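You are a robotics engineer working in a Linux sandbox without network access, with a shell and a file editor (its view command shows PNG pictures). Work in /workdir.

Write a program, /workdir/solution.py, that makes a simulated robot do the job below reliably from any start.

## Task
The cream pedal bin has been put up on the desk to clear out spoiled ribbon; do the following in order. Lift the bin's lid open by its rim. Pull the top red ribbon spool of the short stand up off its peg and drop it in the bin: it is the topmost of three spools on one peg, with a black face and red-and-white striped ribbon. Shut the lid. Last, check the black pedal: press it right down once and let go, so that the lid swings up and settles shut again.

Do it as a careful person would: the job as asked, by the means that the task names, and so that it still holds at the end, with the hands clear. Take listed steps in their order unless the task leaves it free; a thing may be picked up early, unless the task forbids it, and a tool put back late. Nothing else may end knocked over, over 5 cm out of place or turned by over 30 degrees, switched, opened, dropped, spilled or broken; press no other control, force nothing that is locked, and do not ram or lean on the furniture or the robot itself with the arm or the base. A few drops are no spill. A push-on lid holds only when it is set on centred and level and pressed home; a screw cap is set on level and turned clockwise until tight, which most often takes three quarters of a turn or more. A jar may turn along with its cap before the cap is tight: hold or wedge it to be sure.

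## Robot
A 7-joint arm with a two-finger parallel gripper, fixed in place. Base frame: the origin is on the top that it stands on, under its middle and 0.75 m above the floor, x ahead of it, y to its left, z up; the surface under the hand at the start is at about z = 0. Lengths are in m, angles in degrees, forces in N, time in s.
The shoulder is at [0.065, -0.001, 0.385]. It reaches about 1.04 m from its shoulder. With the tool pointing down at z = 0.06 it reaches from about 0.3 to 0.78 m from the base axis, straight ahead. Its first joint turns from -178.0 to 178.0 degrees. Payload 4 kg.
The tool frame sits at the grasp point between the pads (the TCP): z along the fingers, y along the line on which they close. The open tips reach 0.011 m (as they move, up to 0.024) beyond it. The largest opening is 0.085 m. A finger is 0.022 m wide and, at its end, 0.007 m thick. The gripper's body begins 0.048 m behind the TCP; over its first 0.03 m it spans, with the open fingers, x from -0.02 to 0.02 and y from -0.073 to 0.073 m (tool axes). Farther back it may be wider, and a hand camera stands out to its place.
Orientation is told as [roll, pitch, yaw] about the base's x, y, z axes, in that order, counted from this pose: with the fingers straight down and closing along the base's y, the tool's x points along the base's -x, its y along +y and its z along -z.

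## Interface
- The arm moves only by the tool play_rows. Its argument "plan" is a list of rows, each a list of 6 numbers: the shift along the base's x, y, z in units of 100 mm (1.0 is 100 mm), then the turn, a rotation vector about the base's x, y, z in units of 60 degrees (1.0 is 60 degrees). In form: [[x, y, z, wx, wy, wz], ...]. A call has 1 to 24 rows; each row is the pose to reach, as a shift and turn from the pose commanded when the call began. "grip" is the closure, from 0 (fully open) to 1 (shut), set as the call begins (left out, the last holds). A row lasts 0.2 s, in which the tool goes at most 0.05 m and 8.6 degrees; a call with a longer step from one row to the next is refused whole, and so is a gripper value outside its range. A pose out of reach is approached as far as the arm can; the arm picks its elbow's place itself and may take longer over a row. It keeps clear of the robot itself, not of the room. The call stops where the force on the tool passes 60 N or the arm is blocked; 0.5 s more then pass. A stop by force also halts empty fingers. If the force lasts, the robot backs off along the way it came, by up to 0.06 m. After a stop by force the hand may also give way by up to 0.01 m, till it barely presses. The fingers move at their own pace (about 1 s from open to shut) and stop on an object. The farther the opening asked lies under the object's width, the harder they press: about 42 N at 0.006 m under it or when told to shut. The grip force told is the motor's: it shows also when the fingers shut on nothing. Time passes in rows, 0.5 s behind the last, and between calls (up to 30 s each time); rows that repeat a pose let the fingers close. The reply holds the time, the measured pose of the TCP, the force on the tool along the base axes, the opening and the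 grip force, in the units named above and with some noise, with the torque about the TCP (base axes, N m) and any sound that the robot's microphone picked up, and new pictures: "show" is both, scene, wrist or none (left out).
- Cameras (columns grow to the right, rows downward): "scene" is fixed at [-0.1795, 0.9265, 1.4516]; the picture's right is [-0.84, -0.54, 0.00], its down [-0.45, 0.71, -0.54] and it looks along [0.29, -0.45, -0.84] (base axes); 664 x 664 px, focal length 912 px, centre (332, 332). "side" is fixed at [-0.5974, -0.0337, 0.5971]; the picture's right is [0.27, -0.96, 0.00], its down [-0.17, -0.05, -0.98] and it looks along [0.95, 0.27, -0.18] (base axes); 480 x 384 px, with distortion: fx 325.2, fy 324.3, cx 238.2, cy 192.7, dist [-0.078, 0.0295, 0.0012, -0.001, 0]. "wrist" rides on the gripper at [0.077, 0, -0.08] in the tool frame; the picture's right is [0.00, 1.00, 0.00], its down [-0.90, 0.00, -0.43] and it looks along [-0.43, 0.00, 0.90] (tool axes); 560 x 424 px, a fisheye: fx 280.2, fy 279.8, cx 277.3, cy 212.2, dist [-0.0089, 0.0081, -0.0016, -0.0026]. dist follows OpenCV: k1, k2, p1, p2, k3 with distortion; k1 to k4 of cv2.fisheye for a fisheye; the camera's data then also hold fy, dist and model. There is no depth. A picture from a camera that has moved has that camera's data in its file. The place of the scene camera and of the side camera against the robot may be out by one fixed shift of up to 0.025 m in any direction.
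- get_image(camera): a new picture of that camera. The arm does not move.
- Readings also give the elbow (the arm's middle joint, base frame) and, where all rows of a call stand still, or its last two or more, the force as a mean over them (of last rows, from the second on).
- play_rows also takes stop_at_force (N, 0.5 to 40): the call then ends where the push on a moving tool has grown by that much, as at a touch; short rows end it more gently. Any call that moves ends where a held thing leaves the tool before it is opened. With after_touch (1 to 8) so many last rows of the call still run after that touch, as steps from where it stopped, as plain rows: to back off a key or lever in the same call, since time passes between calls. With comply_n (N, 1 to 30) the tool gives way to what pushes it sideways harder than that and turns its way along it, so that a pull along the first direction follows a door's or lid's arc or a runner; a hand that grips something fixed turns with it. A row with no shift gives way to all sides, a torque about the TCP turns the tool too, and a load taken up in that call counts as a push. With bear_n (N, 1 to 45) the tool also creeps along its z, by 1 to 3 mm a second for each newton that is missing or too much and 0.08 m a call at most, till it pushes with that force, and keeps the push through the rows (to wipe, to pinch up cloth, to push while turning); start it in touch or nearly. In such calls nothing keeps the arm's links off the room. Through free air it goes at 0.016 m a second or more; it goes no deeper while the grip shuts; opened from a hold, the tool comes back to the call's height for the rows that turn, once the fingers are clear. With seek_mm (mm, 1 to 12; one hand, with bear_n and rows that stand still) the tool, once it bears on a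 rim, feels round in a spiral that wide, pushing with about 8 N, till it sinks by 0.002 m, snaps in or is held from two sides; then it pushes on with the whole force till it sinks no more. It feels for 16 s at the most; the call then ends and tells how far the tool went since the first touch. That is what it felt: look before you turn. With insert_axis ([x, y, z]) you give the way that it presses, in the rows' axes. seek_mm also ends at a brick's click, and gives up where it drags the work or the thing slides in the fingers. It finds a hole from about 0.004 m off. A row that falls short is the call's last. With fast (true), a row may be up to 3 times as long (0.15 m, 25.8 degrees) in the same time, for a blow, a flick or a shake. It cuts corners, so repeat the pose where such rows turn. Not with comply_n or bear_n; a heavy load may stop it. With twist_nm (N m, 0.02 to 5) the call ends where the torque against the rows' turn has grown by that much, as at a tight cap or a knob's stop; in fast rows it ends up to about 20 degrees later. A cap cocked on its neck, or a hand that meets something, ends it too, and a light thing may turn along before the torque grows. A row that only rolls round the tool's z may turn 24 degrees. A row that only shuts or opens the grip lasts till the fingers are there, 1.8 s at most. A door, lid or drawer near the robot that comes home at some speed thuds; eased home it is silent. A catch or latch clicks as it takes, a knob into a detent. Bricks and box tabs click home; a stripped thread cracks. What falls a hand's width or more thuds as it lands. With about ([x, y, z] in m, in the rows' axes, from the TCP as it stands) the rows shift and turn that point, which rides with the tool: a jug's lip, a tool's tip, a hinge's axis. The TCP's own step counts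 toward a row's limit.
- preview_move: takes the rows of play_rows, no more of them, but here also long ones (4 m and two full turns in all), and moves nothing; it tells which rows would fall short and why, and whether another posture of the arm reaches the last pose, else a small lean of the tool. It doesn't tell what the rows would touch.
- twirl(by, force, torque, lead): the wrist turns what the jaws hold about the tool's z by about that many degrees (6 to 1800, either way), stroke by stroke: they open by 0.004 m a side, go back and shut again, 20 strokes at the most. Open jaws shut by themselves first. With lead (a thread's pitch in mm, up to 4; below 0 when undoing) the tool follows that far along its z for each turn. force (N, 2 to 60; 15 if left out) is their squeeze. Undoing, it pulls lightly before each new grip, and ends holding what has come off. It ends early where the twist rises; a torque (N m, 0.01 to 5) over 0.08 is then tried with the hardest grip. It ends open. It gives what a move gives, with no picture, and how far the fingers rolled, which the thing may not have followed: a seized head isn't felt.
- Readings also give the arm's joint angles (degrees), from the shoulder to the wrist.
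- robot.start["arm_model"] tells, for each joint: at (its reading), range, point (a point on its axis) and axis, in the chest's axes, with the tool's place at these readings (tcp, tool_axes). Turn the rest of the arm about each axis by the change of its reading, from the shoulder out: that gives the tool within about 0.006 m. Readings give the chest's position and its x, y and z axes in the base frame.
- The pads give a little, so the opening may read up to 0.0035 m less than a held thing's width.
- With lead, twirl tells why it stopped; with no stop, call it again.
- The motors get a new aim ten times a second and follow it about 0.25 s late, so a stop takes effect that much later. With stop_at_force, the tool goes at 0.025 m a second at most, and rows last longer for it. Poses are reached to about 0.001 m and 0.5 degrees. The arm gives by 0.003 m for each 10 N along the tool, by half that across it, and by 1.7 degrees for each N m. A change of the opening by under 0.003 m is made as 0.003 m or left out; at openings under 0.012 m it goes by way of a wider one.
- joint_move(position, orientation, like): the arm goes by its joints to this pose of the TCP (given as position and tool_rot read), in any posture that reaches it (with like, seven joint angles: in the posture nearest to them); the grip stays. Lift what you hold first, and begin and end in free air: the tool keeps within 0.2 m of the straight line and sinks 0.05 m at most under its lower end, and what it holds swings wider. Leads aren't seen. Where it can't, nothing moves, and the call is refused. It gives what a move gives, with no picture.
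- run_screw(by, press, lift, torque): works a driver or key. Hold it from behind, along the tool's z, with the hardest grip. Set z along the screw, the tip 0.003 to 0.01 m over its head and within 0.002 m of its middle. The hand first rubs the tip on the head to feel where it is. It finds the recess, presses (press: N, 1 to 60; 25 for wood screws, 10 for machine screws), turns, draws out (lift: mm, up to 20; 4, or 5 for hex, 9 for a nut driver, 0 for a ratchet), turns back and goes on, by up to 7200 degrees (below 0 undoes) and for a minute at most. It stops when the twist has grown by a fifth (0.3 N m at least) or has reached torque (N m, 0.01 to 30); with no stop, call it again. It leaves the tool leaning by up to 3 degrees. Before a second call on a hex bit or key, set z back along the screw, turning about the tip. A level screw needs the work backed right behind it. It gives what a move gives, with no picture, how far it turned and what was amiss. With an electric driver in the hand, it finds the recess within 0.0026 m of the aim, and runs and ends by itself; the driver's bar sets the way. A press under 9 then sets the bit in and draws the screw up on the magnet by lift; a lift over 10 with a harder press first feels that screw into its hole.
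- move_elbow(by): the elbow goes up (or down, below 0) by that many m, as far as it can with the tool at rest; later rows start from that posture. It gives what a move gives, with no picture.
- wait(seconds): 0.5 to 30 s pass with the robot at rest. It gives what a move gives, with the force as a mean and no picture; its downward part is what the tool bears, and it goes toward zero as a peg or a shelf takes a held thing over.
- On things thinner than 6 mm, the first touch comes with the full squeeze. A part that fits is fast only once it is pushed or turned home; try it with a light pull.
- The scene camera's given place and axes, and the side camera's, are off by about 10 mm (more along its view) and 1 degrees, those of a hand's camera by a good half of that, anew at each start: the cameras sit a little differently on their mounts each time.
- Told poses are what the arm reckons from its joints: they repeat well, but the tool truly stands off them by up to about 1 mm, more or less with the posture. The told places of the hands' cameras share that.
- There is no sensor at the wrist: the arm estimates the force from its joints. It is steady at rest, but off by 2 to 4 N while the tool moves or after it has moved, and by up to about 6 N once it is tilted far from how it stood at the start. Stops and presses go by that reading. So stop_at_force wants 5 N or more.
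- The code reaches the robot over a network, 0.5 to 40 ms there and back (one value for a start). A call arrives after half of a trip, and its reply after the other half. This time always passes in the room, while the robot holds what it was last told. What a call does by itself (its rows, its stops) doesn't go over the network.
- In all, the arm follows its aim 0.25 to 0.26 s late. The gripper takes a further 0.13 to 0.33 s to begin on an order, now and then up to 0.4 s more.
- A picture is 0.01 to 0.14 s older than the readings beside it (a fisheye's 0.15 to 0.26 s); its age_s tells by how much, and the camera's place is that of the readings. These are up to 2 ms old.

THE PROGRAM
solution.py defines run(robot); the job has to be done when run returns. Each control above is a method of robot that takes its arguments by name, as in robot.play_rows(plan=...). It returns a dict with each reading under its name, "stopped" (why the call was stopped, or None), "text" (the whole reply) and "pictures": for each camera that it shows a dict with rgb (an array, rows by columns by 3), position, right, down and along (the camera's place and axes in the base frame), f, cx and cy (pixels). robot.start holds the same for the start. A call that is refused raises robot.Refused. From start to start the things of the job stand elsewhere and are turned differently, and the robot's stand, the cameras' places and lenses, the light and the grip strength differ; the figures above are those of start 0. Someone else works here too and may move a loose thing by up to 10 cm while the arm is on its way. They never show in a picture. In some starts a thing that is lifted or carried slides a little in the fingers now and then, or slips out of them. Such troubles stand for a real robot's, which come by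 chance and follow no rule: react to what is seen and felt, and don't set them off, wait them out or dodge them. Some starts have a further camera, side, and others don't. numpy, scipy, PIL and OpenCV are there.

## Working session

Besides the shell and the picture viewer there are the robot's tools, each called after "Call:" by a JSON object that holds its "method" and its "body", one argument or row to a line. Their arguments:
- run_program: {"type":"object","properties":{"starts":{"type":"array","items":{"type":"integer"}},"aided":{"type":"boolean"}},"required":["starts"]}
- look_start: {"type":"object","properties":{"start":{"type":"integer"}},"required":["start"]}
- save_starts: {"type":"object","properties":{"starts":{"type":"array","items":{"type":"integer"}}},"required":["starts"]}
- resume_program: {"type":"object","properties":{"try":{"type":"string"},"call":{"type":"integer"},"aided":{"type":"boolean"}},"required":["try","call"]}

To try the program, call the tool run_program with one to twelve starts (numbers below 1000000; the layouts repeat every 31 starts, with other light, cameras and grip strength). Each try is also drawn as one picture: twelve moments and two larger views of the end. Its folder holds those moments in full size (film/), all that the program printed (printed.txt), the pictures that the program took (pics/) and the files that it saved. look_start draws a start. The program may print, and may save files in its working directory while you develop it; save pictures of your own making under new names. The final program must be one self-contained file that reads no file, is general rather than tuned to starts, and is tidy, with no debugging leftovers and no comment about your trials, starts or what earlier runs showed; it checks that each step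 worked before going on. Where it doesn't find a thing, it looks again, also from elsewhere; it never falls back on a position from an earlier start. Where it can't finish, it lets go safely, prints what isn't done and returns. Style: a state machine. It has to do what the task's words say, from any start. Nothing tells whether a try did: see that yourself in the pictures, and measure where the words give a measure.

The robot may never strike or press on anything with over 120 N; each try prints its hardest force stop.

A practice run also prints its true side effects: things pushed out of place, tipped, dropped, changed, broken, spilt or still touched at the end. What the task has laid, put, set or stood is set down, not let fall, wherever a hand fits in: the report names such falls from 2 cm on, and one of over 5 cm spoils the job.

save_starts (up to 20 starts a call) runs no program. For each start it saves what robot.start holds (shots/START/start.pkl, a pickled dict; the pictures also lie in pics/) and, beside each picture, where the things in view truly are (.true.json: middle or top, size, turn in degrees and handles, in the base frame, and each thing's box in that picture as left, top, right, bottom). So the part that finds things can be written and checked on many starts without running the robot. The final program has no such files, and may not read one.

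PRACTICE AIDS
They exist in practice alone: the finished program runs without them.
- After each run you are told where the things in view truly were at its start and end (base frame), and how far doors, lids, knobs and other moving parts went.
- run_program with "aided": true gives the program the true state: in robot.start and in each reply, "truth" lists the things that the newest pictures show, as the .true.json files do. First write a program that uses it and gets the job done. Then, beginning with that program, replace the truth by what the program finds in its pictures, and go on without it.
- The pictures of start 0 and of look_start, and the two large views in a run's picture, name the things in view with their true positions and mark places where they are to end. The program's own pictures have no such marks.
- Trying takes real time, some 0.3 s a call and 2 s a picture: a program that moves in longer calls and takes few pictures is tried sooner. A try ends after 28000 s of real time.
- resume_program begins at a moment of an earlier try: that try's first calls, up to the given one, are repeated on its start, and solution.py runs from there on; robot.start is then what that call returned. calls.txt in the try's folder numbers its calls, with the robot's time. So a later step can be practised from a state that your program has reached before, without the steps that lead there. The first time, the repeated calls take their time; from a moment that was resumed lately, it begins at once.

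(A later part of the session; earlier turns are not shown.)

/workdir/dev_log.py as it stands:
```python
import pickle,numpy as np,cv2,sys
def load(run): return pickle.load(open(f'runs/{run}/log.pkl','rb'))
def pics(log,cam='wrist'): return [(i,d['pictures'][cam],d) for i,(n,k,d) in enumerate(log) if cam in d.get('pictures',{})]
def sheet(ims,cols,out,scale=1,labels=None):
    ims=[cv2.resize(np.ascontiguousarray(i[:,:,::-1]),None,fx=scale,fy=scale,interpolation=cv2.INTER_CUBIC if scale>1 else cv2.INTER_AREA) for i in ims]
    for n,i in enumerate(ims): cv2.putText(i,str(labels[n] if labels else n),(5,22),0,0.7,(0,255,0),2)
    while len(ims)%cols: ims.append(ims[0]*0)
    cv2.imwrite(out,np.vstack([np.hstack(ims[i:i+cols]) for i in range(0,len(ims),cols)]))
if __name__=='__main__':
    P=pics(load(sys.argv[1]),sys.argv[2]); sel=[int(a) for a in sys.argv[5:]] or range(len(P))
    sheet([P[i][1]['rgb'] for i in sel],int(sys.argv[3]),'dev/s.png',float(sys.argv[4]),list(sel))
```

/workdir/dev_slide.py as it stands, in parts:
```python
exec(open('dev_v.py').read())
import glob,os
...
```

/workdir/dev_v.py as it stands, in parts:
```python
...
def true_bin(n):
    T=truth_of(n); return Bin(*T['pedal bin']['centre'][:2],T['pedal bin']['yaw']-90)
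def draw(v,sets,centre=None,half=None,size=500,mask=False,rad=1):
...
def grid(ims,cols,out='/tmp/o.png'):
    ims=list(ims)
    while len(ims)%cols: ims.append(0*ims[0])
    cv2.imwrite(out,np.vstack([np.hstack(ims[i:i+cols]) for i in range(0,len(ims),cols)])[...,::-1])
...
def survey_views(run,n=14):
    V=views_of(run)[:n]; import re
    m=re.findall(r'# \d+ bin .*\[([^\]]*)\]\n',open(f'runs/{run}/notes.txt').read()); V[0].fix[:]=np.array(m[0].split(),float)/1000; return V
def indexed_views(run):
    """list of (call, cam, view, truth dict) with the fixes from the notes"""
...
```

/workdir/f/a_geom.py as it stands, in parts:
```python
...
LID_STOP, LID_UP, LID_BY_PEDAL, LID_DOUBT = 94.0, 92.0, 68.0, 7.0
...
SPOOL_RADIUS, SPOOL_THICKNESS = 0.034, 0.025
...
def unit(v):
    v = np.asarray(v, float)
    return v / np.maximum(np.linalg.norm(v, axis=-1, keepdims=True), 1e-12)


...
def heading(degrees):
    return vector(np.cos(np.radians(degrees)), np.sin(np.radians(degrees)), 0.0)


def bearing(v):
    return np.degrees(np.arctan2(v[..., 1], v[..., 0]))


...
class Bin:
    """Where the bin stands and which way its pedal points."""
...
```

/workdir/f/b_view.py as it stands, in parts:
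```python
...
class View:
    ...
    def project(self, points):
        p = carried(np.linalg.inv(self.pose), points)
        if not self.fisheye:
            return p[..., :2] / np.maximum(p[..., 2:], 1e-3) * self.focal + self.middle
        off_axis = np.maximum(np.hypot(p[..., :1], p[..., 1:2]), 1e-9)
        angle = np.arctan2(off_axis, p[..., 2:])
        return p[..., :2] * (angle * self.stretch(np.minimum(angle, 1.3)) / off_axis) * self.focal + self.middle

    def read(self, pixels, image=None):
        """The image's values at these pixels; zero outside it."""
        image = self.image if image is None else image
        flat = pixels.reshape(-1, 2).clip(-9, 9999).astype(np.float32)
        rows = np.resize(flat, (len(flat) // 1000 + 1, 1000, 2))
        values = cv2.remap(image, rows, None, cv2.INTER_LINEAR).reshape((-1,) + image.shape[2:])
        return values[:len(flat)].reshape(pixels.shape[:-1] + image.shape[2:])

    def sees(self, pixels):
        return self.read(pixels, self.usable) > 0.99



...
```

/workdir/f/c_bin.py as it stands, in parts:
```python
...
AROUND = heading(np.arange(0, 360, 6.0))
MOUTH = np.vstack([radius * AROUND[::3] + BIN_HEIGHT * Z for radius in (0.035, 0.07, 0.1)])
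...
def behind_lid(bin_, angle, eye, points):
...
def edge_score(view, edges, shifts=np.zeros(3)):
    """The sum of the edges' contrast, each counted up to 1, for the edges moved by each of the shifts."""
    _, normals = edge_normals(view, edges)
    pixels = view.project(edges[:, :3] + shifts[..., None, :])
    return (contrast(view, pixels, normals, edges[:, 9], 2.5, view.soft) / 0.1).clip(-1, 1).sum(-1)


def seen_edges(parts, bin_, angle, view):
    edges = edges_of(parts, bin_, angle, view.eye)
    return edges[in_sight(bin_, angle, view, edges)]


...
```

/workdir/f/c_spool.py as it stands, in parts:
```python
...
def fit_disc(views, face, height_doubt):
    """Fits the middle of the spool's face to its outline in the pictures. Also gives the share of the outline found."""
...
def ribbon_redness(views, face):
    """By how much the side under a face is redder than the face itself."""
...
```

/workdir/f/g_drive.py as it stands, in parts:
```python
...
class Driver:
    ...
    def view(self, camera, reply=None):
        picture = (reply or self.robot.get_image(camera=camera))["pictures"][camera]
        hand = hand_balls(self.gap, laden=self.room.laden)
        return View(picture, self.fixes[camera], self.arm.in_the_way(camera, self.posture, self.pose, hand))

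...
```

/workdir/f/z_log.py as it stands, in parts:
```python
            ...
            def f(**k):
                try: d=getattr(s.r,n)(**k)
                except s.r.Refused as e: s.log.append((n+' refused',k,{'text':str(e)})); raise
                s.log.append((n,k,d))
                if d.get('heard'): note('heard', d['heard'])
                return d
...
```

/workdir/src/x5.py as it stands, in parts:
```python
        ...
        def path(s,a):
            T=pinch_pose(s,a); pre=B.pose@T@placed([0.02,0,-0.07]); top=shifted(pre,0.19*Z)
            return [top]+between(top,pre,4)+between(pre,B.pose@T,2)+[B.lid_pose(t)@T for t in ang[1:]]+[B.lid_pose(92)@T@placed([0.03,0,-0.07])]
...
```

```bash
cd /workdir; ls runs | tail -25; for s in 203 204; do echo == $s; cat runs/016_start$s/notes.txt | grep -v disc | cut -c1-220; done
```

```text
014_start4
014_start6
014_start8
015_start100
015_start101
015_start102
015_start103
015_start104
015_start105
015_start106
015_start107
015_start108
015_start109
015_start110
015_start111
016_start108
016_start200
016_start201
016_start202
016_start203
016_start204
016_start205
016_start206
016_start207
016_start208
== 203
   # 0 hook carry2 /workdir/runs/016_start203
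survey
find bin
   # 22 rough [0.192 0.624 0.   ] 324.0 0.0
   # 31 bin [0.2008 0.6387 0.    ] 323.1 0.0 [0.88, 0.92, 0.82] 0.935 [ 7.2  2.7 -8.5 -5.1 -3.3 -8. ]
   # 32 scene [  5.   7. -23.  10.   3. -14.] 0.906 2
find spool
open lid
   # 52 LidByEdges 1 [ 63. 161.] 1.184
   # 55 check [0.     0.0002] 0.0 0.824 [0.91, 0.63] [0.2008 0.6386 0.    ] 323.1
   # 58 arc [3.1, 2.1, -0.8] 0.065 stopped in row 23: the held thing left the tool; the commanded pose is now the measured one
   # 63 check [0.0012 0.0009] 89.0 0.846 [0.82, 0.82] [0.2019 0.6394 0.    ] 323.0
pick spool
   # 67 spool [42.81 33.21  0.1  -0.08 -0.11] 0.729
   # 75 gap 0.068
   # 76 gap 0.068 None
   # 77 hold 0.068
drop spool
   # 80 heard thud
   # 82 SLIP at [0.417 0.409 0.557]
  setback: the arm was stopped on its way: the held thing left the tool
recover
   # 83 hold 0.0
find bin
   # 85 rough [0.202 0.64  0.   ] 321.0 92.0
   # 100 bin [0.2026 0.6396 0.    ] 322.5 91.0 [0.7, 0.7, 0.69] 0.899 [ 7.7  2.4 -9.5 -5.9 -4.2 -8.4]
   # 101 scene [ 18.   7. -26.  12.  -5.  -1.] 0.764 2
find spool
survey
find bin
   # 123 rough [0.202 0.64  0.   ] 324.0 92.0
   # 133 bin [0.203  0.6395 0.    ] 322.6 89.0 [0.73, 0.73, 0.72] 0.926 [ 8.9  2.3 -9.  -5.3 -6.  -5.9]
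   # 134 scene [  3.   9. -24.  12.   5. -12.] 0.8 2
find spool
pick spool
   # 152 spool [245.52   0.     0.02  -0.14  -0.13] 0.507
  setback: the spool is not where it was
recover
find bin
   # 157 rough [0.203 0.64  0.   ] 321.0 92.0
   # 166 bin [0.2024 0.6399 0.    ] 322.7 81.0 [0.69, 0.67, 0.63] 0.869 [ 8.4  3.4 -7.1 -3.9 -5.2 -7.5]
   # 167 scene [-13.  10. -16.  11.  18. -10.] 0.613 2
find spool
survey
find bin
   # 192 rough [0.203 0.64  0.   ] 321.0 92.0
   # 202 bin [0.2023 0.6407 0.    ] 322.6 91.0 [0.73, 0.75, 0.65] 0.895 [ 8.   2.4 -9.1 -4.7 -6.  -7.3]
   # 203 scene [ 19.   7. -27.  12.  -5.  -1.] 0.755 2
find spool
pick spool
   # 223 spool [-121.94    0.      0.02   -0.13   -0.14] 0.3
  setback: the spool is not where it was
recover
find bin
   # 228 rough [0.202 0.641 0.   ] 324.0 92.0
   # 237 bin [0.2018 0.6397 0.    ] 322.9 92.0 [0.7, 0.72, 0.7] 0.919 [ 7.6  3.5 -9.5 -4.1 -5.8 -7.3]
   # 238 scene [ 37.   4. -29.  10. -20.  -4.] 0.658 2
find spool
survey
find bin
   # 260 rough [0.202 0.641 0.   ] 324.0 92.0
   # 270 bin [0.2023 0.6405 0.    ] 322.9 88.0 [0.69, 0.72, 0.68] 0.878 [ 8.4  1.6 -7.4 -5.7 -5.3 -8.6]
   # 271 scene [ -5.  10. -23.  12.  10. -19.] 0.766 2
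find spool
survey
find bin
   # 316 rough [0.202 0.64  0.   ] 321.0 92.0
   # 330 bin [0.2025 0.6399 0.    ] 322.9 46.0 [0.52, 0.51, 0.53] 0.545 [ 8.3  2.7 -7.3 -4.8 -4.5 -8.2]
   # 331 scene [ -5.  10. -23.  12.  10. -19.] 0.581 2
find spool
open lid
   # 353 LidByFaces -1 [82.  4. -0.] 1.047
   # 356 check [0.0001 0.0004] 88.0 0.768 [0.77, 0.66] [0.2026 0.6402 0.    ] 322.9
  setback: the lid stands at 88 degrees
recover
find bin
   # 357 rough [0.202 0.64  0.   ] 321.0 92.0
   # 370 bin [0.2028 0.6398 0.    ] 322.6 92.0 [0.68, 0.74, 0.72] 0.828 [ 8.3  2.5 -7.2 -5.  -4.5 -8.1]
   # 371 scene [ 35.   4. -29.   9. -18.  -1.] 0.671 2
pick spool
   # 372 spool [234.63   0.     0.05  -0.1   -0.15] 0.25
   # 380 gap 0.068
   # 381 gap 0.068 None
   # 382 hold 0.068
drop spool
   # 384 drop [276.32  17.79  -2.02  -0.     0.01  -0.04] 1.016 0.068
   # 387 check [0.0002 0.0003] 92.0 0.686 [0.72, 0.4] [0.2027 0.6396 0.    ] 322.6
   # 389 heard thud
   # 391 hold 0.0
shut lid
   # 395 LidByEdges 1 [ 82. 159.] 1.145
   # 398 check [0.0003 0.0001] 92.0 0.698 [0.68, 0.63] [0.2029 0.6397 0.    ] 322.5
   # 401 arc [1.9, 1.2, -4.5] 0.064 stopped in row 14: the held thing left the tool; the commanded pose is now the measured one
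   # 402 heard thud
   # 406 check [0.0059 0.0042] 0.0 0.795 [0.76, 0.78] [0.1977 0.643  0.    ] 322.2
press pedal
   # 409 pedal [-66.23  39.2   51.13   0.     0.09   0.04] 1.032
   # 412 check [0.004  0.0023] 0.0 0.765 [0.69, 0.86] [0.2015 0.641  0.    ] 322.1
   # 416 check [0.0012 0.0004] 8.0 0.687 [0.63, 0.75] [0.2023 0.641  0.    ] 322.0
  setback: the lid stands at 8 degrees
recover
find bin
   # 418 rough [0.198 0.643 0.   ] 321.0 0.0
   # 430 bin [0.2023 0.6399 0.    ] 322.4 0.0 [0.89, 0.84, 0.87] 0.931 [ 7.2  2.8 -7.2 -4.7 -3.2 -8.3]
   # 431 scene [  5.   8. -23.  10.   3. -14.] 0.906 2
press pedal
   # 438 pedal [-60.55  32.46  51.89  -0.01   0.11   0.09] 1.009
   # 441 check [0.0002 0.0002] 0.0 0.924 [0.91, 0.86] [0.2022 0.6399 0.    ] 322.3
   # 445 check [0.0002 0.0001] 0.0 0.897 [0.9, 0.76] [0.2024 0.64   0.    ] 322.3
   # 451 heard click
   # 469 [11. 10. 10.  8.  7.  6.  9. 13. 16. 18.] depth 0.03 swung 67.0 [-2.6, -3.0, 18.2]
   # 470 heard thud
stand clear
   # 477 check [0.0002 0.0001] 0.0 0.926 [0.91, 0.9] [0.2022 0.6401 0.    ] 322.3
The job is done.
   # real 2106 calls 478
== 204
   # 0 hook open_lid /workdir/runs/016_start204
survey
find bin
   # 23 rough [0.203 0.593 0.   ] 135.0 0.0
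   # 36 bin [0.2113 0.5837 0.    ] 137.0 0.0 [0.79, 0.7, 0.78] 0.923 [ -0.4  -4.   -2.8 -13.   -0.9   0.1]
   # 37 scene [12. -1.  7. -5. -4.  5.] 0.848 2
find spool
open lid
   # 51 BELIEF moved
   # 54 LidByEdges -1 [-12. -12.] 1.027
   # 57 check [0.0017 0.0041] 0.0 0.18 [0.2, 0.07] [0.146  0.5593 0.    ] 146.9
  setback: the bin is not where it was
recover
find bin
   # 58 rough [0.211 0.584 0.   ] 135.0 0.0
   # 71 bin [0.2115 0.5839 0.    ] 137.0 0.0 [0.85, 0.75, 0.72] 0.923 [ -0.3  -4.1  -2.7 -13.1  -1.1   0.2]
   # 72 scene [12. -1.  7. -5. -4.  5.] 0.881 2
open lid
   # 73 LidByEdges 1 [-13. -12.] 1.014
   # 76 check [0.0005 0.0003] 0.0 0.879 [0.87, 0.83] [0.2111 0.584  0.    ] 136.9
   # 79 arc [-4.3, -0.3, 2.7] 0.074 None
   # 84 check [0.0054 0.0034] 89.0 0.739 [0.73, 0.58] [0.2153 0.5819 0.    ] 137.5
pick spool
   # 90 spool [-318.75   33.43    0.1    -0.1    -0.01] 0.777
   # 98 gap 0.068
   # 99 gap 0.068 None
   # 100 hold 0.068
drop spool
   # 105 drop [ 199.79    2.5  -124.21    0.      0.01   -0.04] 1.055 0.068
   # 108 check [0.0014 0.002 ] 87.0 0.72 [0.76, 0.43] [0.2152 0.5813 0.    ] 136.9
   # 110 heard thud
   # 112 hold 0.0
shut lid
   # 118 LidByEdges -1 [-15.  12.] 1.001
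   # 121 check [0.0013 0.0016] 88.0 0.794 [0.75, 0.83] [0.216  0.5801 0.    ] 136.7
   # 124 arc [-2.2, -1.5, 0.1] 0.074 None
   # 125 home [-3.2, -1.5, 1.2] stopped in row 8: the force on the tool changed by as much as was asked; the commanded pose now lies on the row's line, as far along as the tool got
   # 126 heard thud
   # 130 check [0.0014 0.0008] 0.0 0.863 [0.86, 0.72] [0.217  0.5797 0.    ] 136.8
press pedal
   # 135 pedal [71.86 31.54 16.08  0.02  0.06 -0.03] 0.809
   # 138 check [0.0002 0.0007] 51.0 0.735 [0.68, 0.76] [0.217  0.5803 0.    ] 136.8
  setback: the lid stands at 51 degrees
recover
find bin
   # 139 rough [0.677 0.249 0.   ] 111.0 92.0
   # 143 heard click
  setback: the bin is not where it seemed to be
recover
find bin
   # 153 rough [0.677 0.249 0.   ] 111.0 92.0
   # 155 heard click
  setback: the bin is not where it seemed to be
recover
find bin
   # 167 rough [0.309 0.451 0.   ] 150.0 92.0
   # 180 bin [0.3082 0.4518 0.    ] 148.4 79.0 [0.87, 0.76, 0.71] 0.878 [  0.1  -4.3  -2.7 -13.4  -1.5   0.6]
   # 181 scene [12.  3.  5. -3. -3.  9.] 0.775 2
shut lid
   # 185 LidByFaces 1 [71. 27.  1.] 1.025
   # 188 check [0.0022 0.0017] 79.0 0.72 [0.77, 0.53] [0.3067 0.4523 0.    ] 148.0
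   # 191 arc [-1.6, -0.7, -0.3] 0.031 None
   # 192 home [-0.6, -0.4, 0.0] None
   # 197 check [0.0026 0.0015] 0.0 0.727 [0.62, 0.73] [0.3086 0.452  0.    ] 148.4
press pedal
   # 202 pedal [  7.3   24.04 -58.77   0.     0.07  -0.02] 1.105
   # 205 check [0.0005 0.0005] 0.0 0.795 [0.82, 0.71] [0.3083 0.4518 0.    ] 148.3
   # 209 check [0.0008 0.001 ] 78.0 0.735 [0.67, 0.76] [0.3079 0.4521 0.    ] 148.6
  setback: the lid stands at 78 degrees
recover
find bin
   # 211 rough [0.309 0.451 0.   ] 147.0 0.0
   # 224 bin [0.3085 0.4517 0.    ] 148.5 0.0 [0.8, 0.82, 0.81] 0.935 [ -0.3  -3.9  -2.2 -12.8  -0.9   0.3]
   # 225 scene [10.  3. 10. -3. -3.  4.] 0.828 2
press pedal
   # 228 pedal [13.69 23.76 15.45  0.    0.04 -0.02] 1.047
   # 231 check [0.0001 0.    ] 0.0 0.878 [0.84, 0.85] [0.3086 0.4517 0.    ] 148.5
   # 235 check [0.0001 0.0002] 77.0 0.765 [0.74, 0.71] [0.3087 0.4516 0.    ] 148.5
  setback: the lid stands at 77 degrees
recover
find bin
   # 237 rough [0.677 0.25  0.   ] 111.0 92.0
  setback: the bin is not where it seemed to be
recover
find bin
   # 251 rough [0.412 0.365 0.   ] 120.0 92.0
   # 253 heard thud
   # 261 bin [0.3801 0.3779 0.    ] 141.6 0.0 [0.8, 0.84, 0.8] 0.917 [ -0.2  -3.6  -1.9 -12.5  -1.1   0.2]
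   # 262 scene [ 6.  6.  7. -1. -1.  4.] 0.257 2
press pedal
   # 265 pedal [-6.77 22.72 54.78 -0.    0.11  0.04] 1.075
   # 268 check [0.0004 0.0005] 0.0 0.804 [0.78, 0.77] [0.3798 0.3776 0.    ] 141.6
   # 272 check [0.0004 0.0008] 87.0 0.714 [0.65, 0.74] [0.3801 0.377  0.    ] 141.5
  setback: the lid stands at 87 degrees
recover
find bin
   # 274 rough [0.379 0.377 0.   ] 141.0 0.0
   # 288 bin [0.3799 0.3778 0.    ] 141.7 0.0 [0.9, 0.82, 0.81] 0.896 [ -0.6  -3.9  -1.7 -12.9  -0.5  -0.1]
   # 289 scene [ 6.  5.  7. -1. -1.  4.] 0.787 2
press pedal
   # 291 pedal [11.96 21.   36.79 -0.    0.04 -0.11] 1.16
   # 294 check [0.0003 0.0003] 0.0 0.83 [0.78, 0.82] [0.3799 0.3778 0.    ] 141.6
   # 298 check [0.0006 0.0005] 87.0 0.705 [0.64, 0.73] [0.3794 0.3774 0.    ] 141.5
  setback: the lid stands at 87 degrees
give up
Not done: the lid is not shut; the pedal has not been tried.
   # real 2029 calls 300
```

```bash
cd /workdir; for s in 201 208 202; do echo == $s; cat runs/016_start$s/notes.txt | cut -c1-200 | awk 'NR<200' | grep -v "^   # [0-9]* disc .* 0\.[0-5][0-9]* " ; done
```

```text
== 201
   # 0 hook lift /workdir/runs/016_start201
survey
find bin
   # 20 rough [0.542 0.259 0.   ] 168.0 0.0
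   # 31 bin [0.5412 0.2481 0.    ] 168.5 0.0 [0.86, 0.9, 0.89] 0.935 [ 0.8 -4.2 15.4 -7.3 10.   3.2]
   # 32 scene [  3. -17.   1.  -9.   2.   6.] 0.881 2
find spool
open lid
   # 54 LidByEdges 1 [ 67. 131.] 1.025
   # 57 check [0.0001 0.0003] 0.0 0.863 [0.87, 0.78] [0.5411 0.2482 0.    ] 168.4
   # 60 arc [-2.4, 1.3, -2.5] 0.072 None
   # 65 check [0.0003 0.0009] 90.0 0.841 [0.8, 0.84] [0.5414 0.2476 0.    ] 168.3
pick spool
   # 70 spool [ 4.87 33.16  0.04 -0.11  0.03] 0.474
   # 78 gap 0.068
   # 82 SLIP at [ 0.362 -0.455  0.215]
   # 82 gap 0.0 the held thing left the tool
   # 83 hold 0.0
  setback: the spool did not come away with the hand
recover
find bin
   # 86 rough [0.542 0.248 0.   ] 168.0 92.0
   # 101 bin [0.5418 0.2476 0.    ] 168.2 90.0 [0.81, 0.81, 0.73] 0.911 [ 0.5 -4.2 15.4 -7.5 10.7  3.3]
   # 102 scene [  2. -11.  -2.  -4.   4.   9.] 0.833 2
find spool
survey
find bin
   # 127 rough [0.541 0.248 0.   ] 168.0 92.0
   # 138 bin [0.5416 0.2481 0.    ] 168.3 90.0 [0.77, 0.8, 0.79] 0.906 [ 0.7 -3.6 15.6 -5.2 10.1  2.2]
   # 139 scene [  4. -12.  -2.  -5.   2.   7.] 0.833 2
find spool
   # 139 disc [-0.2735 -0.3194  0.0434] 0.7 0.003
   # 139 disc [-0.2679 -0.3189  0.0486] 0.692 0.004
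survey
find bin
   # 174 rough [0.541 0.248 0.   ] 168.0 92.0
   # 189 bin [0.5419 0.2476 0.    ] 168.3 90.0 [0.81, 0.8, 0.81] 0.907 [ 0.7 -4.  16.  -6.5 10.2  2.9]
   # 190 scene [ 3. -9. -3. -3.  2.  7.] 0.842 2
find spool
== 208
   # 0 hook giveup /workdir/runs/016_start208
survey
find bin
   # 24 rough [0.264 0.634 0.   ] 138.0 0.0
   # 35 bin [0.2424 0.6297 0.    ] 138.5 0.0 [0.86, 0.78, 0.61] 0.923 [ 1.7 -3.3  7.4 -7.6 -0.1 -3. ]
   # 36 scene [18. -3.  8. 20. -6. 11.] 0.826 2
find spool
   # 36 disc [ 0.6053 -0.0347  0.0822] 0.961 0.068
   # 55 disc [ 0.6046 -0.0346  0.0835] 0.952 0.069
open lid
   # 62 LidByFaces 1 [86.  8. -0.] 1.0
   # 65 check [0.0002 0.0002] 0.0 0.777 [0.82, 0.62] [0.2424 0.6297 0.    ] 138.4
   # 68 arc [-0.1, -0.4, -2.0] 0.018 None
   # 73 check [0.0008 0.0004] 91.0 0.764 [0.87, 0.3] [0.2416 0.6301 0.    ] 138.4
pick spool
   # 78 spool [-317.76   33.      0.08   -0.09    0.06] 0.75
   # 84 disc [ 0.6042 -0.0342  0.0839] 0.757 0.112
   # 86 gap 0.068
   # 87 gap 0.068 None
   # 88 hold 0.068
drop spool
give up
   # 89 hold 0.068
Not done: the spool is not in the bin; the lid is not shut; the pedal has not been tried; the hand still holds the spool.
   # real 510 calls 90
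== 202
   # 0 hook carry /workdir/runs/016_start202
survey
find bin
   # 23 rough [0.31  0.647 0.   ] 123.0 0.0
   # 34 bin [0.3107 0.6673 0.    ] 124.3 0.0 [0.86, 0.83, 0.74] 0.923 [-3.5 -0.8 -7.9 -7.7  8.3  7.7]
   # 35 scene [-13.   1.  -5. -17.  -7.  -7.] 0.784 2
find spool
   # 35 disc [ 0.6059 -0.0342  0.0803] 0.967 0.07
   # 55 disc [ 0.6033 -0.0337  0.0849] 0.92 0.066
open lid
  setback: the arm finds no clear way to the lid's rim
recover
find bin
   # 56 rough [0.31  0.667 0.   ] 126.0 0.0
   # 69 bin [0.3103 0.667  0.    ] 124.2 0.0 [0.9, 0.67, 0.83] 0.922 [-4.  -1.  -8.4 -8.   9.1  7.4]
   # 70 scene [-10.   1.  -8. -17.  -8.  -3.] 0.79 2
open lid
   # 75 LidByFaces 1 [87.  1.  1.] 1.001
   # 78 check [0.0008 0.0006] 0.0 0.694 [0.77, 0.51] [0.3103 0.6669 0.    ] 123.9
   # 81 arc [-0.9, 2.3, 3.1] 0.014 None
   # 86 check [0.0013 0.0014] 94.0 0.819 [0.91, 0.49] [0.3106 0.6662 0.    ] 123.5
pick spool
   # 91 spool [43.73 36.61  0.09 -0.09  0.1 ] 0.761
   # 97 disc [ 0.607  -0.0335  0.0839] 0.771 0.11
   # 99 gap 0.068
   # 100 gap 0.068 None
   # 101 hold 0.068
drop spool
   # 103 heard thud, thud
   # 105 SLIP at [0.355 0.302 0.477]
  setback: the arm was stopped on its way: the held thing left the tool
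recover
   # 106 hold 0.0
find bin
   # 108 rough [0.31  0.667 0.   ] 123.0 92.0
   # 119 bin [0.3112 0.6668 0.    ] 124.1 92.0 [0.76, 0.62, 0.65] 0.556 [-3.1  0.1 -9.5 -6.5  7.9  7.4]
   # 120 scene [-28.  10.  -6. -10.   6.  -2.] 0.858 2
find spool
survey
find bin
   # 146 rough [0.311 0.667 0.   ] 123.0 92.0
   # 157 bin [0.3116 0.6674 0.    ] 124.0 92.0 [0.73, 0.74, 0.62] 0.828 [-2.6  1.3 -8.9 -3.7  8.2  9.7]
   # 158 scene [-20.   6.  -8. -12.  -1.  -6.] 0.909 2
find spool
pick spool
   # 177 spool [303.65   0.9    0.04  -0.12  -0.05] 0.562
   # 185 gap 0.067
   # 186 gap 0.067 None
   # 187 hold 0.067
drop spool
   # 189 drop [-138.49   27.01  132.35   -0.01   -0.      0.01] 1.006 0.067
   # 192 check [0.0003 0.0002] 93.0 0.825 [0.92, 0.36] [0.3117 0.6674 0.    ] 124.1
   # 194 heard thud
   # 196 hold 0.0
shut lid
   # 205 LidByFaces 1 [86. 12. -2.] 1.003
   # 208 check [0.0005 0.0004] 94.0 0.781 [0.83, 0.56] [0.3117 0.6675 0.    ] 124.3
   # 211 arc [-1.4, 1.0, 2.1] 0.021 None
   # 212 home [-0.7, 1.8, 3.4] None
   # 217 check [0.001  0.0009] 0.0 0.711 [0.77, 0.56] [0.3114 0.6679 0.    ] 124.1
press pedal
   # 219 pedal [79.17 47.98 -2.13  0.01 -0.01  0.14] 0.999
   # 222 check [0.0002 0.0001] 0.0 0.776 [0.79, 0.71] [0.3116 0.6678 0.    ] 124.1
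   # 226 check [0.0005 0.0005] 0.0 0.763 [0.77, 0.63] [0.3117 0.6675 0.    ] 123.9
   # 236 heard click
   # 256 [12. 12. 11. 11. 10.  9.  7.  8. 11. 13. 14. 16. 18.] depth 0.03 swung 68.0 [-3.2, -6.6, 19.7]
   # 258 heard thud
stand clear
   # 265 check [0.0009 0.0013] 0.0 0.776 [0.79, 0.72] [0.3109 0.6688 0.    ] 123.9
The job is done.
   # real 1141 calls 266
```

```bash
cd /workdir; export OMP_NUM_THREADS=1; cat > dev_ang.py <<'E'
exec(open('dev_v.py').read())
import re,glob,os
def profile(view,bin_):
    angles = np.arange(0, LID_STOP + 4, 1.0); mouth = bin_.centre + MOUTH
    pixels = view.project(mouth)
    dark = (4.5 - 7 * view.read(pixels, view.paleness)).clip(-1, 1) * view.sees(pixels)
    E=[seen_edges([lid_edge, tab_edge], bin_, a, view) for a in angles]
    return np.array([[edge_score(view,e),len(e),0.5 * dark[~behind_lid(bin_, a, view.eye, mouth)].sum()] for a,e in zip(angles,E)])
out=[]
for run in sorted(map(os.path.basename,glob.glob(sys.argv[1]))):
    try: IV=indexed_views(run)
    except Exception as e: print(run,e); continue
    N=open(f'runs/{run}/notes.txt').read()
    by={i:(cam,f,T) for i,cam,f,T in IV}
    for m in re.finditer(r'# (\d+) check \[[^\]]*\] ([\d.]+) .*\[([^\]]*)\] ([-\d.]+)\n',N):
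        i=int(m[1]); c=np.array(m[3].split(),float); B=Bin(c[0],c[1],float(m[4]))
        P={by[j][0]:profile(by[j][1](),B) for j in (i-1,i) if j in by}
        out.append((run,i,'check',float(m[2]),P,by[i][2].get('pedal bin')))
    for m in re.finditer(r'# (\d+) bin \[([^\]]*)\] ([-\d.]+) ([\d.]+)',N):
        i=int(m[1]); c=np.array(m[2].split(),float); B=Bin(c[0],c[1],float(m[3]))
        js=[j for j in by if j<=i and by[j][0]=='wrist'][-3:]
        out.append((run,i,'bin',float(m[4]),{f'w{k}':profile(by[j][1](),B) for k,j in enumerate(js)},by[i][2].get('pedal bin')))
    print(run,len(out),flush=True)
pickle.dump(out,open(sys.argv[2],'wb'))
E
(timeout 560 python3 dev_ang.py 'runs/016_*' /tmp/ang16.pkl | tail -1) & (timeout 560 python3 dev_ang.py 'runs/015_*' /tmp/ang15.pkl | tail -1); wait; python3 -c "
import pickle; o=pickle.load(open('/tmp/ang16.pkl','rb')); print(o[3][5])"
```

```text
015_start111 97
016_start208 118
{'name': 'pedal bin', 'centre': [0.541, 0.248, 0.173], 'size': [0.25, 0.25, 0.345], 'yaw': -102.0, 'tilt': 0, 'foot_top_z': [0.0, 0.345]}
```

```bash
cd /workdir; export OMP_NUM_THREADS=1; cat > dev_ang2.py <<'E'
import pickle,numpy as np
O=pickle.load(open('/tmp/ang15.pkl','rb'))+pickle.load(open('/tmp/ang16.pkl','rb'))
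A=np.arange(98.)
for run,i,kind,ang,P,T in O:
    S=sum(p[:,0]+p[:,2] for p in P.values()); b=A[S.argmax()]
    near=(A<8) if b<8 else (A>=85) if b>=85 else np.abs(A-b)<8
    mg=S.max()-S[~near].max()
    if mg<12 or 7<b<85: print(run,i,kind,ang,'best',b,'margin %.1f'%mg,'shut %.1f open %.1f best %.1f'%(S[:8].max(),S[85:].max(),S.max()),{k:(p[[0,int(b),92]].round().astype(int).tolist()) for k,p in P.items()} if 7<b<85 else '')
E
python3 dev_ang2.py
```

```text
015_start101 95 check 90.0 best 91.0 margin 1.3 shut 29.2 open 44.0 best 44.0 
015_start103 132 check 0.0 best 2.0 margin 11.3 shut 35.0 open 1.6 best 35.0 
015_start105 90 check 94.0 best 90.0 margin 11.4 shut 48.6 open 74.6 best 74.6 
015_start108 81 bin 15.0 best 10.0 margin 4.1 shut 31.6 open 2.9 best 35.3 {'w0': [[15, 77, 0], [15, 77, 0], [18, 41, -18]], 'w1': [[1, 55, 0], [10, 55, 0], [14, 59, 0]], 'w2': [[3, 77, 0], [10, 59, 0], [-2, 67, -19]]}
015_start108 94 bin 0.0 best 5.0 margin 5.0 shut 49.3 open -18.5 best 49.3 
015_start108 111 bin 10.0 best 31.0 margin 2.1 shut 21.6 open -14.9 best 29.0 {'w0': [[5, 68, 0], [17, 49, -6], [3, 23, -6]], 'w1': [[6, 72, 0], [10, 54, -3], [3, 21, -21]], 'w2': [[10, 58, 0], [11, 58, 0], [4, 32, -14]]}
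015_start108 127 bin 9.0 best 11.0 margin 5.9 shut 44.4 open -19.5 best 50.3 {'w0': [[19, 77, 0], [16, 72, 0], [12, 38, -17]], 'w1': [[14, 66, 0], [19, 58, 0], [7, 33, -11]], 'w2': [[3, 60, 0], [14, 59, 0], [4, 24, -15]]}
015_start111 97 check 88.0 best 88.0 margin 4.4 shut 51.9 open 56.2 best 56.2 
016_start200 105 bin 91.0 best 92.0 margin 0.4 shut 64.6 open 118.6 best 118.6 
016_start202 157 bin 92.0 best 92.0 margin 9.1 shut 59.8 open 129.1 best 129.1 
016_start203 166 bin 81.0 best 88.0 margin 2.7 shut 88.0 open 143.7 best 143.7 
016_start203 202 bin 91.0 best 90.0 margin 7.3 shut 81.1 open 145.7 best 145.7 
016_start203 237 bin 92.0 best 90.0 margin 8.4 shut 92.7 open 183.2 best 183.2 
016_start203 270 bin 88.0 best 89.0 margin 1.6 shut 89.5 open 145.1 best 145.1 
016_start203 330 bin 46.0 best 86.0 margin 1.4 shut 93.3 open 129.4 best 129.4 
016_start203 370 bin 92.0 best 90.0 margin 7.6 shut 79.7 open 103.7 best 103.7 
016_start204 57 check 0.0 best 4.0 margin 4.6 shut 18.1 open -31.0 best 18.1 
016_start204 108 check 87.0 best 87.0 margin 2.0 shut 44.0 open 59.6 best 59.6 
016_start204 138 check 51.0 best 51.0 margin 8.1 shut 17.1 open 2.8 best 25.3 {'scene': [[13, 19, 0], [25, 49, 0], [-2, 54, 0]], 'wrist': [[4, 4, 0], [0, 0, 0], [0, 0, 0]]}
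016_start204 188 check 79.0 best 79.0 margin 52.1 shut 52.8 open 65.1 best 126.6 {'scene': [[16, 77, 0], [57, 68, 30], [24, 60, 30]], 'wrist': [[6, 35, 0], [40, 66, 0], [3, 50, 0]]}
016_start204 209 check 78.0 best 77.0 margin 2.6 shut 3.0 open 15.8 best 18.4 {'scene': [[3, 3, 0], [18, 57, 0], [15, 58, 0]], 'wrist': [[0, 0, 0], [0, 0, 0], [0, 0, 0]]}
016_start204 235 check 77.0 best 77.0 margin 2.5 shut 2.0 open 15.7 best 18.1 {'scene': [[2, 2, 0], [18, 56, 0], [14, 58, 0]], 'wrist': [[0, 0, 0], [0, 0, 0], [0, 0, 0]]}
016_start204 294 check 0.0 best 0.0 margin 1.6 shut 28.4 open 26.8 best 28.4 
016_start204 180 bin 79.0 best 78.0 margin 18.0 shut 90.8 open 130.3 best 153.1 {'w0': [[18, 68, 0], [26, 33, 28], [6, 27, 28]], 'w1': [[9, 64, 0], [24, 29, 27], [19, 22, 27]], 'w2': [[11, 63, 0], [18, 22, 30], [11, 20, 30]]}
016_start205 92 check 66.0 best 66.0 margin 3.8 shut 23.6 open 33.0 best 36.8 {'scene': [[7, 62, 0], [19, 44, 13], [11, 75, 13]], 'wrist': [[17, 57, 0], [2, 14, 3], [1, 11, 3]]}
016_start206 92 check 88.0 best 88.0 margin 4.2 shut 8.1 open 39.5 best 39.5 
016_start206 110 bin 89.0 best 86.0 margin 4.4 shut 100.9 open 133.0 best 133.0 
016_start207 122 check 0.0 best 0.0 margin 6.9 shut 19.3 open -8.3 best 19.3 
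```

```bash
cd /workdir; export OMP_NUM_THREADS=1; cat > dev_ang2.py <<'E'
import pickle,numpy as np
O=pickle.load(open('/tmp/ang15.pkl','rb'))+pickle.load(open('/tmp/ang16.pkl','rb'))
A=np.arange(98.)
fixed={('016_start204',138):0,('016_start204',209):0,('016_start204',235):0,('016_start204',272):0,('016_start204',298):0,('016_start203',166):90,('016_start203',330):90,('016_start203',416):0}
skip={('016_start205',92),('016_start204',57),('016_start206',92),('016_start207',122)}
for base in (0,0.2,0.3,0.4,0.5):
    M=[]
    for run,i,kind,ang,P,T in O:
        if run=='015_start108' or (run,i) in skip: continue
        ang=fixed.get((run,i),ang)
        S=sum(p[:,0]+p[:,2]-base*p[:,1] for p in P.values())
        near=np.abs(A-ang)<7
        M.append((round(S[near].max()-S[~near].max(),1),run[-3:],i,kind[0],ang,A[~near][S[~near].argmax()]))
    M.sort(); print(base,[tuple(float(x) if isinstance(x,np.floating) else x for x in m) for m in M[:9]],np.percentile([m[0] for m in M],[10,25,50]))
E
python3 dev_ang2.py
```

```text
0 [(-27.7, '204', 272, 'c', 0, 87.0), (-22.7, '204', 298, 'c', 0, 87.0), (-16.1, '204', 235, 'c', 0, 77.0), (-15.4, '204', 209, 'c', 0, 77.0), (-8.1, '204', 138, 'c', 0, 51.0), (0.4, '200', 105, 'b', 91.0, 69.0), (1.3, '101', 95, 'c', 90.0, 12.0), (1.4, '203', 330, 'b', 90, 46.0), (1.6, '204', 294, 'c', 0.0, 87.0)] [10.82  29.475 49.35 ]
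0.2 [(-15.5, '204', 272, 'c', 0, 87.0), (-12.7, '204', 298, 'c', 0, 87.0), (-5.3, '204', 235, 'c', 0, 77.0), (-4.6, '204', 209, 'c', 0, 77.0), (-2.9, '204', 138, 'c', 0, 51.0), (2.2, '204', 108, 'c', 87.0, 94.0), (2.5, '105', 90, 'c', 94.0, 87.0), (3.3, '203', 237, 'b', 92.0, 85.0), (3.5, '101', 95, 'c', 90.0, 83.0)] [11.14 29.15 48.8 ]
0.3 [(-9.4, '204', 272, 'c', 0, 87.0), (-7.7, '204', 298, 'c', 0, 87.0), (-0.3, '204', 138, 'c', 0, 51.0), (-0.0, '204', 235, 'c', 0, 49.0), (0.7, '204', 209, 'c', 0, 49.0), (2.0, '204', 108, 'c', 87.0, 94.0), (2.4, '105', 90, 'c', 94.0, 87.0), (3.3, '203', 237, 'b', 92.0, 85.0), (3.8, '101', 95, 'c', 90.0, 83.0)] [11.58 28.95 48.75]
0.4 [(-3.3, '204', 272, 'c', 0, 87.0), (-2.7, '204', 298, 'c', 0, 87.0), (1.8, '204', 108, 'c', 87.0, 94.0), (2.3, '105', 90, 'c', 94.0, 87.0), (2.3, '204', 138, 'c', 0, 51.0), (2.9, '204', 235, 'c', 0, 49.0), (3.3, '203', 237, 'b', 92.0, 85.0), (3.7, '204', 209, 'c', 0, 49.0), (4.1, '101', 95, 'c', 90.0, 83.0)] [12.56 28.   48.25]
0.5 [(-1.1, '204', 272, 'c', 0, 42.0), (1.6, '204', 108, 'c', 87.0, 94.0), (2.3, '105', 90, 'c', 94.0, 87.0), (2.3, '204', 298, 'c', 0, 87.0), (3.3, '203', 237, 'b', 92.0, 85.0), (4.3, '203', 370, 'b', 92.0, 85.0), (4.4, '101', 95, 'c', 90.0, 83.0), (4.4, '204', 209, 'c', 0, 7.0), (4.7, '203', 330, 'b', 90, 83.0)] [12.88 26.7  47.65]
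```

```bash
cd /workdir; export OMP_NUM_THREADS=1; cat > /tmp/t.py <<'E'
exec(open('dev_v.py').read())
def per_view(views,face):
    o=[]
    for view in views:
        side = SPOOL_RADIUS * heading(bearing(view.eye - face) + np.arange(-40, 41, 10.0))
        ribbon = view.project(face + side - np.linspace(0.005, SPOOL_THICKNESS - 0.003, 8)[:, None, None] * Z)
        if view.sees(ribbon).all():
            colour = view.read(ribbon).mean((0, 1)) - view.read(view.project(face + 0.02 * AROUND)).mean(0)
            o.append((round(float(np.degrees(np.arccos(unit(view.eye - face)[2])))),round(float(colour[0]-colour[1]),3)))
    return sorted(o)
IV=indexed_views('016_start201')
V=[f() for i,cam,f,T in IV if cam=='wrist' and 102<i<139]
face,share=fit_disc(V,np.array([0.254,-0.395,0.025]),0.01); print(face,share,per_view(V,face))
V2=[v for v in V if v.sees(v.project(face))]
grid([draw(v,[face+SPOOL_RADIUS*AROUND[::4]],face,0.09,300) for v in V2],4)
IV=indexed_views('016_start203')
print([(i,cam) for i,cam,f,T in IV if 134<i<158]); print([l for l in open('runs/016_start203/notes.txt') if 'disc' in l and 140<int(l.split()[1])<158 or 'disc' in l and 220<int(l.split()[1])<228])
E
python3 /tmp/t.py
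```

```text
[ 0.25482072 -0.39207368  0.02562118] 0.7896103896103897 [(9, -0.007), (13, -0.017), (16, 0.006), (41, -0.009), (47, 0.01), (55, 0.014)]
[(138, 'wrist'), (141, 'wrist'), (145, 'wrist'), (151, 'wrist'), (155, 'wrist'), (157, 'scene')]
['   # 151 disc [0.3759 0.3571 0.0267] 0.96 0.057\n', '   # 155 disc [0.3768 0.3556 0.0267] 0.857 0.0\n', '   # 221 disc [0.3756 0.3562 0.0276] 0.96 0.056\n', '   # 226 disc [0.3761 0.3565 0.0276] 0.829 0.0\n']
```

View /tmp/o.png

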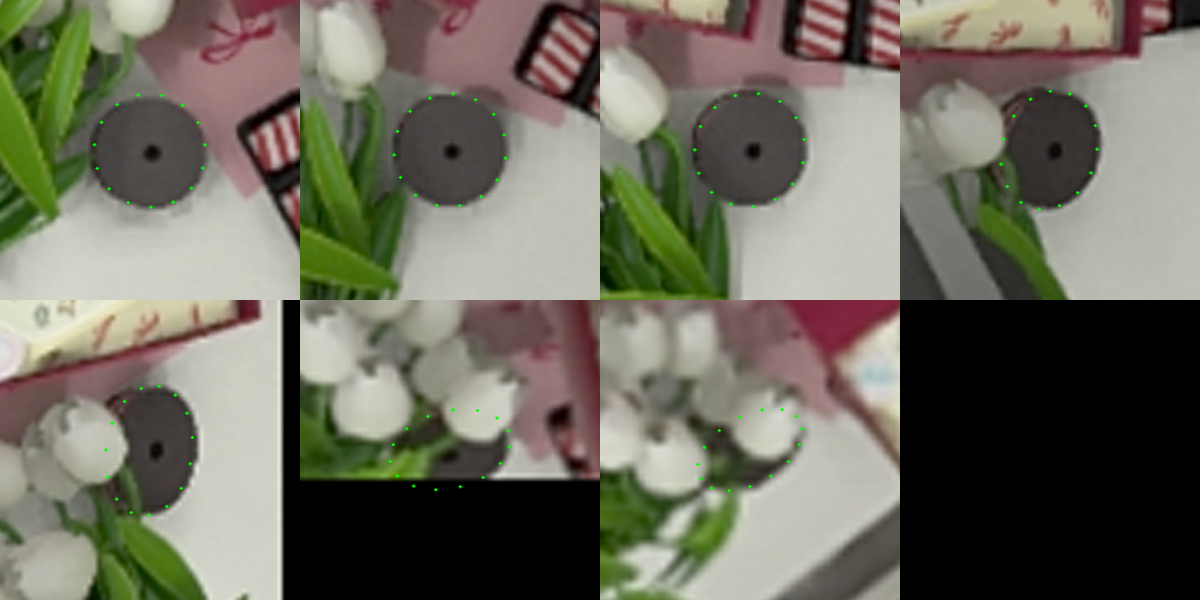

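```bash
cd /workdir; export OMP_NUM_THREADS=1; cat > /tmp/t.py <<'E'
exec(open('dev_v.py').read())
def hub(views, face):
    o=[]
    for view in views:
        if view.sees(view.project(face)):
            o.append(round(float(view.read(view.project(face + 0.002*AROUND[::10])).mean() / view.read(view.project(face + 0.02 * AROUND)).mean()),2))
    return o
IV=indexed_views('016_start201')
V=[f() for i,cam,f,T in IV if cam=='wrist' and 102<i<139]
for p in ([0.254,-0.395,0.025],[-0.2735,-0.3194,0.0434]):
    face,share=fit_disc(V,np.array(p),0.01); print(face,share,hub(V,face))
IV=indexed_views('016_start203')
for a,b in ((102,134),(135,152),(154,156),(225,227)):
    V=[f() for i,cam,f,T in IV if cam=='wrist' and a<i<b]
    face,share=fit_disc(V,np.array([0.3759,0.3571,0.0267]),0.01 if len(V)>1 else 0.0005); print(face,share,hub(V,face),ribbon_redness(V,face))
E
python3 /tmp/t.py; grep disc runs/016_start202/notes.txt | awk '$(NF-1)>0.6'
```

```text
[ 0.25482072 -0.39207368  0.02562118] 0.7896103896103897 [0.5, 0.45, 0.47, 0.63, 0.67, 0.63, 1.16]
[-0.27040205 -0.31914208  0.0479896 ] 0.7153846153846154 [0.97, 1.02]
[0.37600153 0.35633638 0.03005643] 0.9277456647398844 [0.73, 0.72, 0.97, 1.27, 1.09, 1.01] 0.042769194
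[0.37558011 0.35652005 0.02841497] 0.96 [1.22, 0.98, 1.12, 0.6] 0.054849923
[0.37567306 0.355698   0.02669177] 0.8571428571428571 [0.65] 0.0
[0.37560703 0.35586383 0.02669101] 0.8428571428571429 [0.77] 0.0
   # 35 disc [ 0.6059 -0.0342  0.0803] 0.967 0.07
   # 55 disc [ 0.6033 -0.0337  0.0849] 0.92 0.066
   # 94 disc [ 0.6073 -0.0342  0.084 ] 0.843 0.098
   # 97 disc [ 0.607  -0.0335  0.0839] 0.771 0.11
   # 158 disc [0.3586 0.2995 0.0236] 0.829 0.086
   # 174 disc [0.3588 0.2991 0.0189] 0.96 0.085
   # 180 disc [0.3592 0.2987 0.025 ] 0.857 0.084
   # 183 disc [0.3601 0.2985 0.0249] 0.857 0.075
```

```bash
cd /workdir; python3 - <<'E'
import json,glob,collections
C=collections.Counter()
for f in glob.glob('shots/*/pics/*scene*.true.json'):
    T=json.load(open(f)); T=T if isinstance(T,list) else T.get('things',T)
    for t in T: C[t['name']]+=1
print(C)
T=json.load(open(sorted(glob.glob('shots/0/pics/*scene*.true.json'))[0])); T=T if isinstance(T,list) else T.get('things',T)
for t in T:
    if 'spool' in t['name'] or 'stand' in t['name']: print(t)
E
```

```text
Counter({'pedal bin lid': 36, 'ribbon spool': 36, 'pedal bin': 36, 'pedal': 36, 'cradle jaw': 36, 'bow sticker': 36, 'yellow backing card': 36, 'sticker pouch': 36, 'tissue-wrapped parcel': 36, 'thank-you card': 36, 'care card': 36, 'gift note card': 36, 'red gift box': 36, 'phone cradle': 32, 'rope handle': 30, 'phone holder boom': 28, "pink box's lid": 5, 'ribbon handle': 1})
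{'name': 'ribbon spool', 'centre': [0.57, -0.07, 0.071], 'size': [0.068, 0.068, 0.025], 'yaw': -135.0, 'tilt': 0, 'foot_top_z': [0.059, 0.084], 'box': [265, 162, 299, 180]}
```

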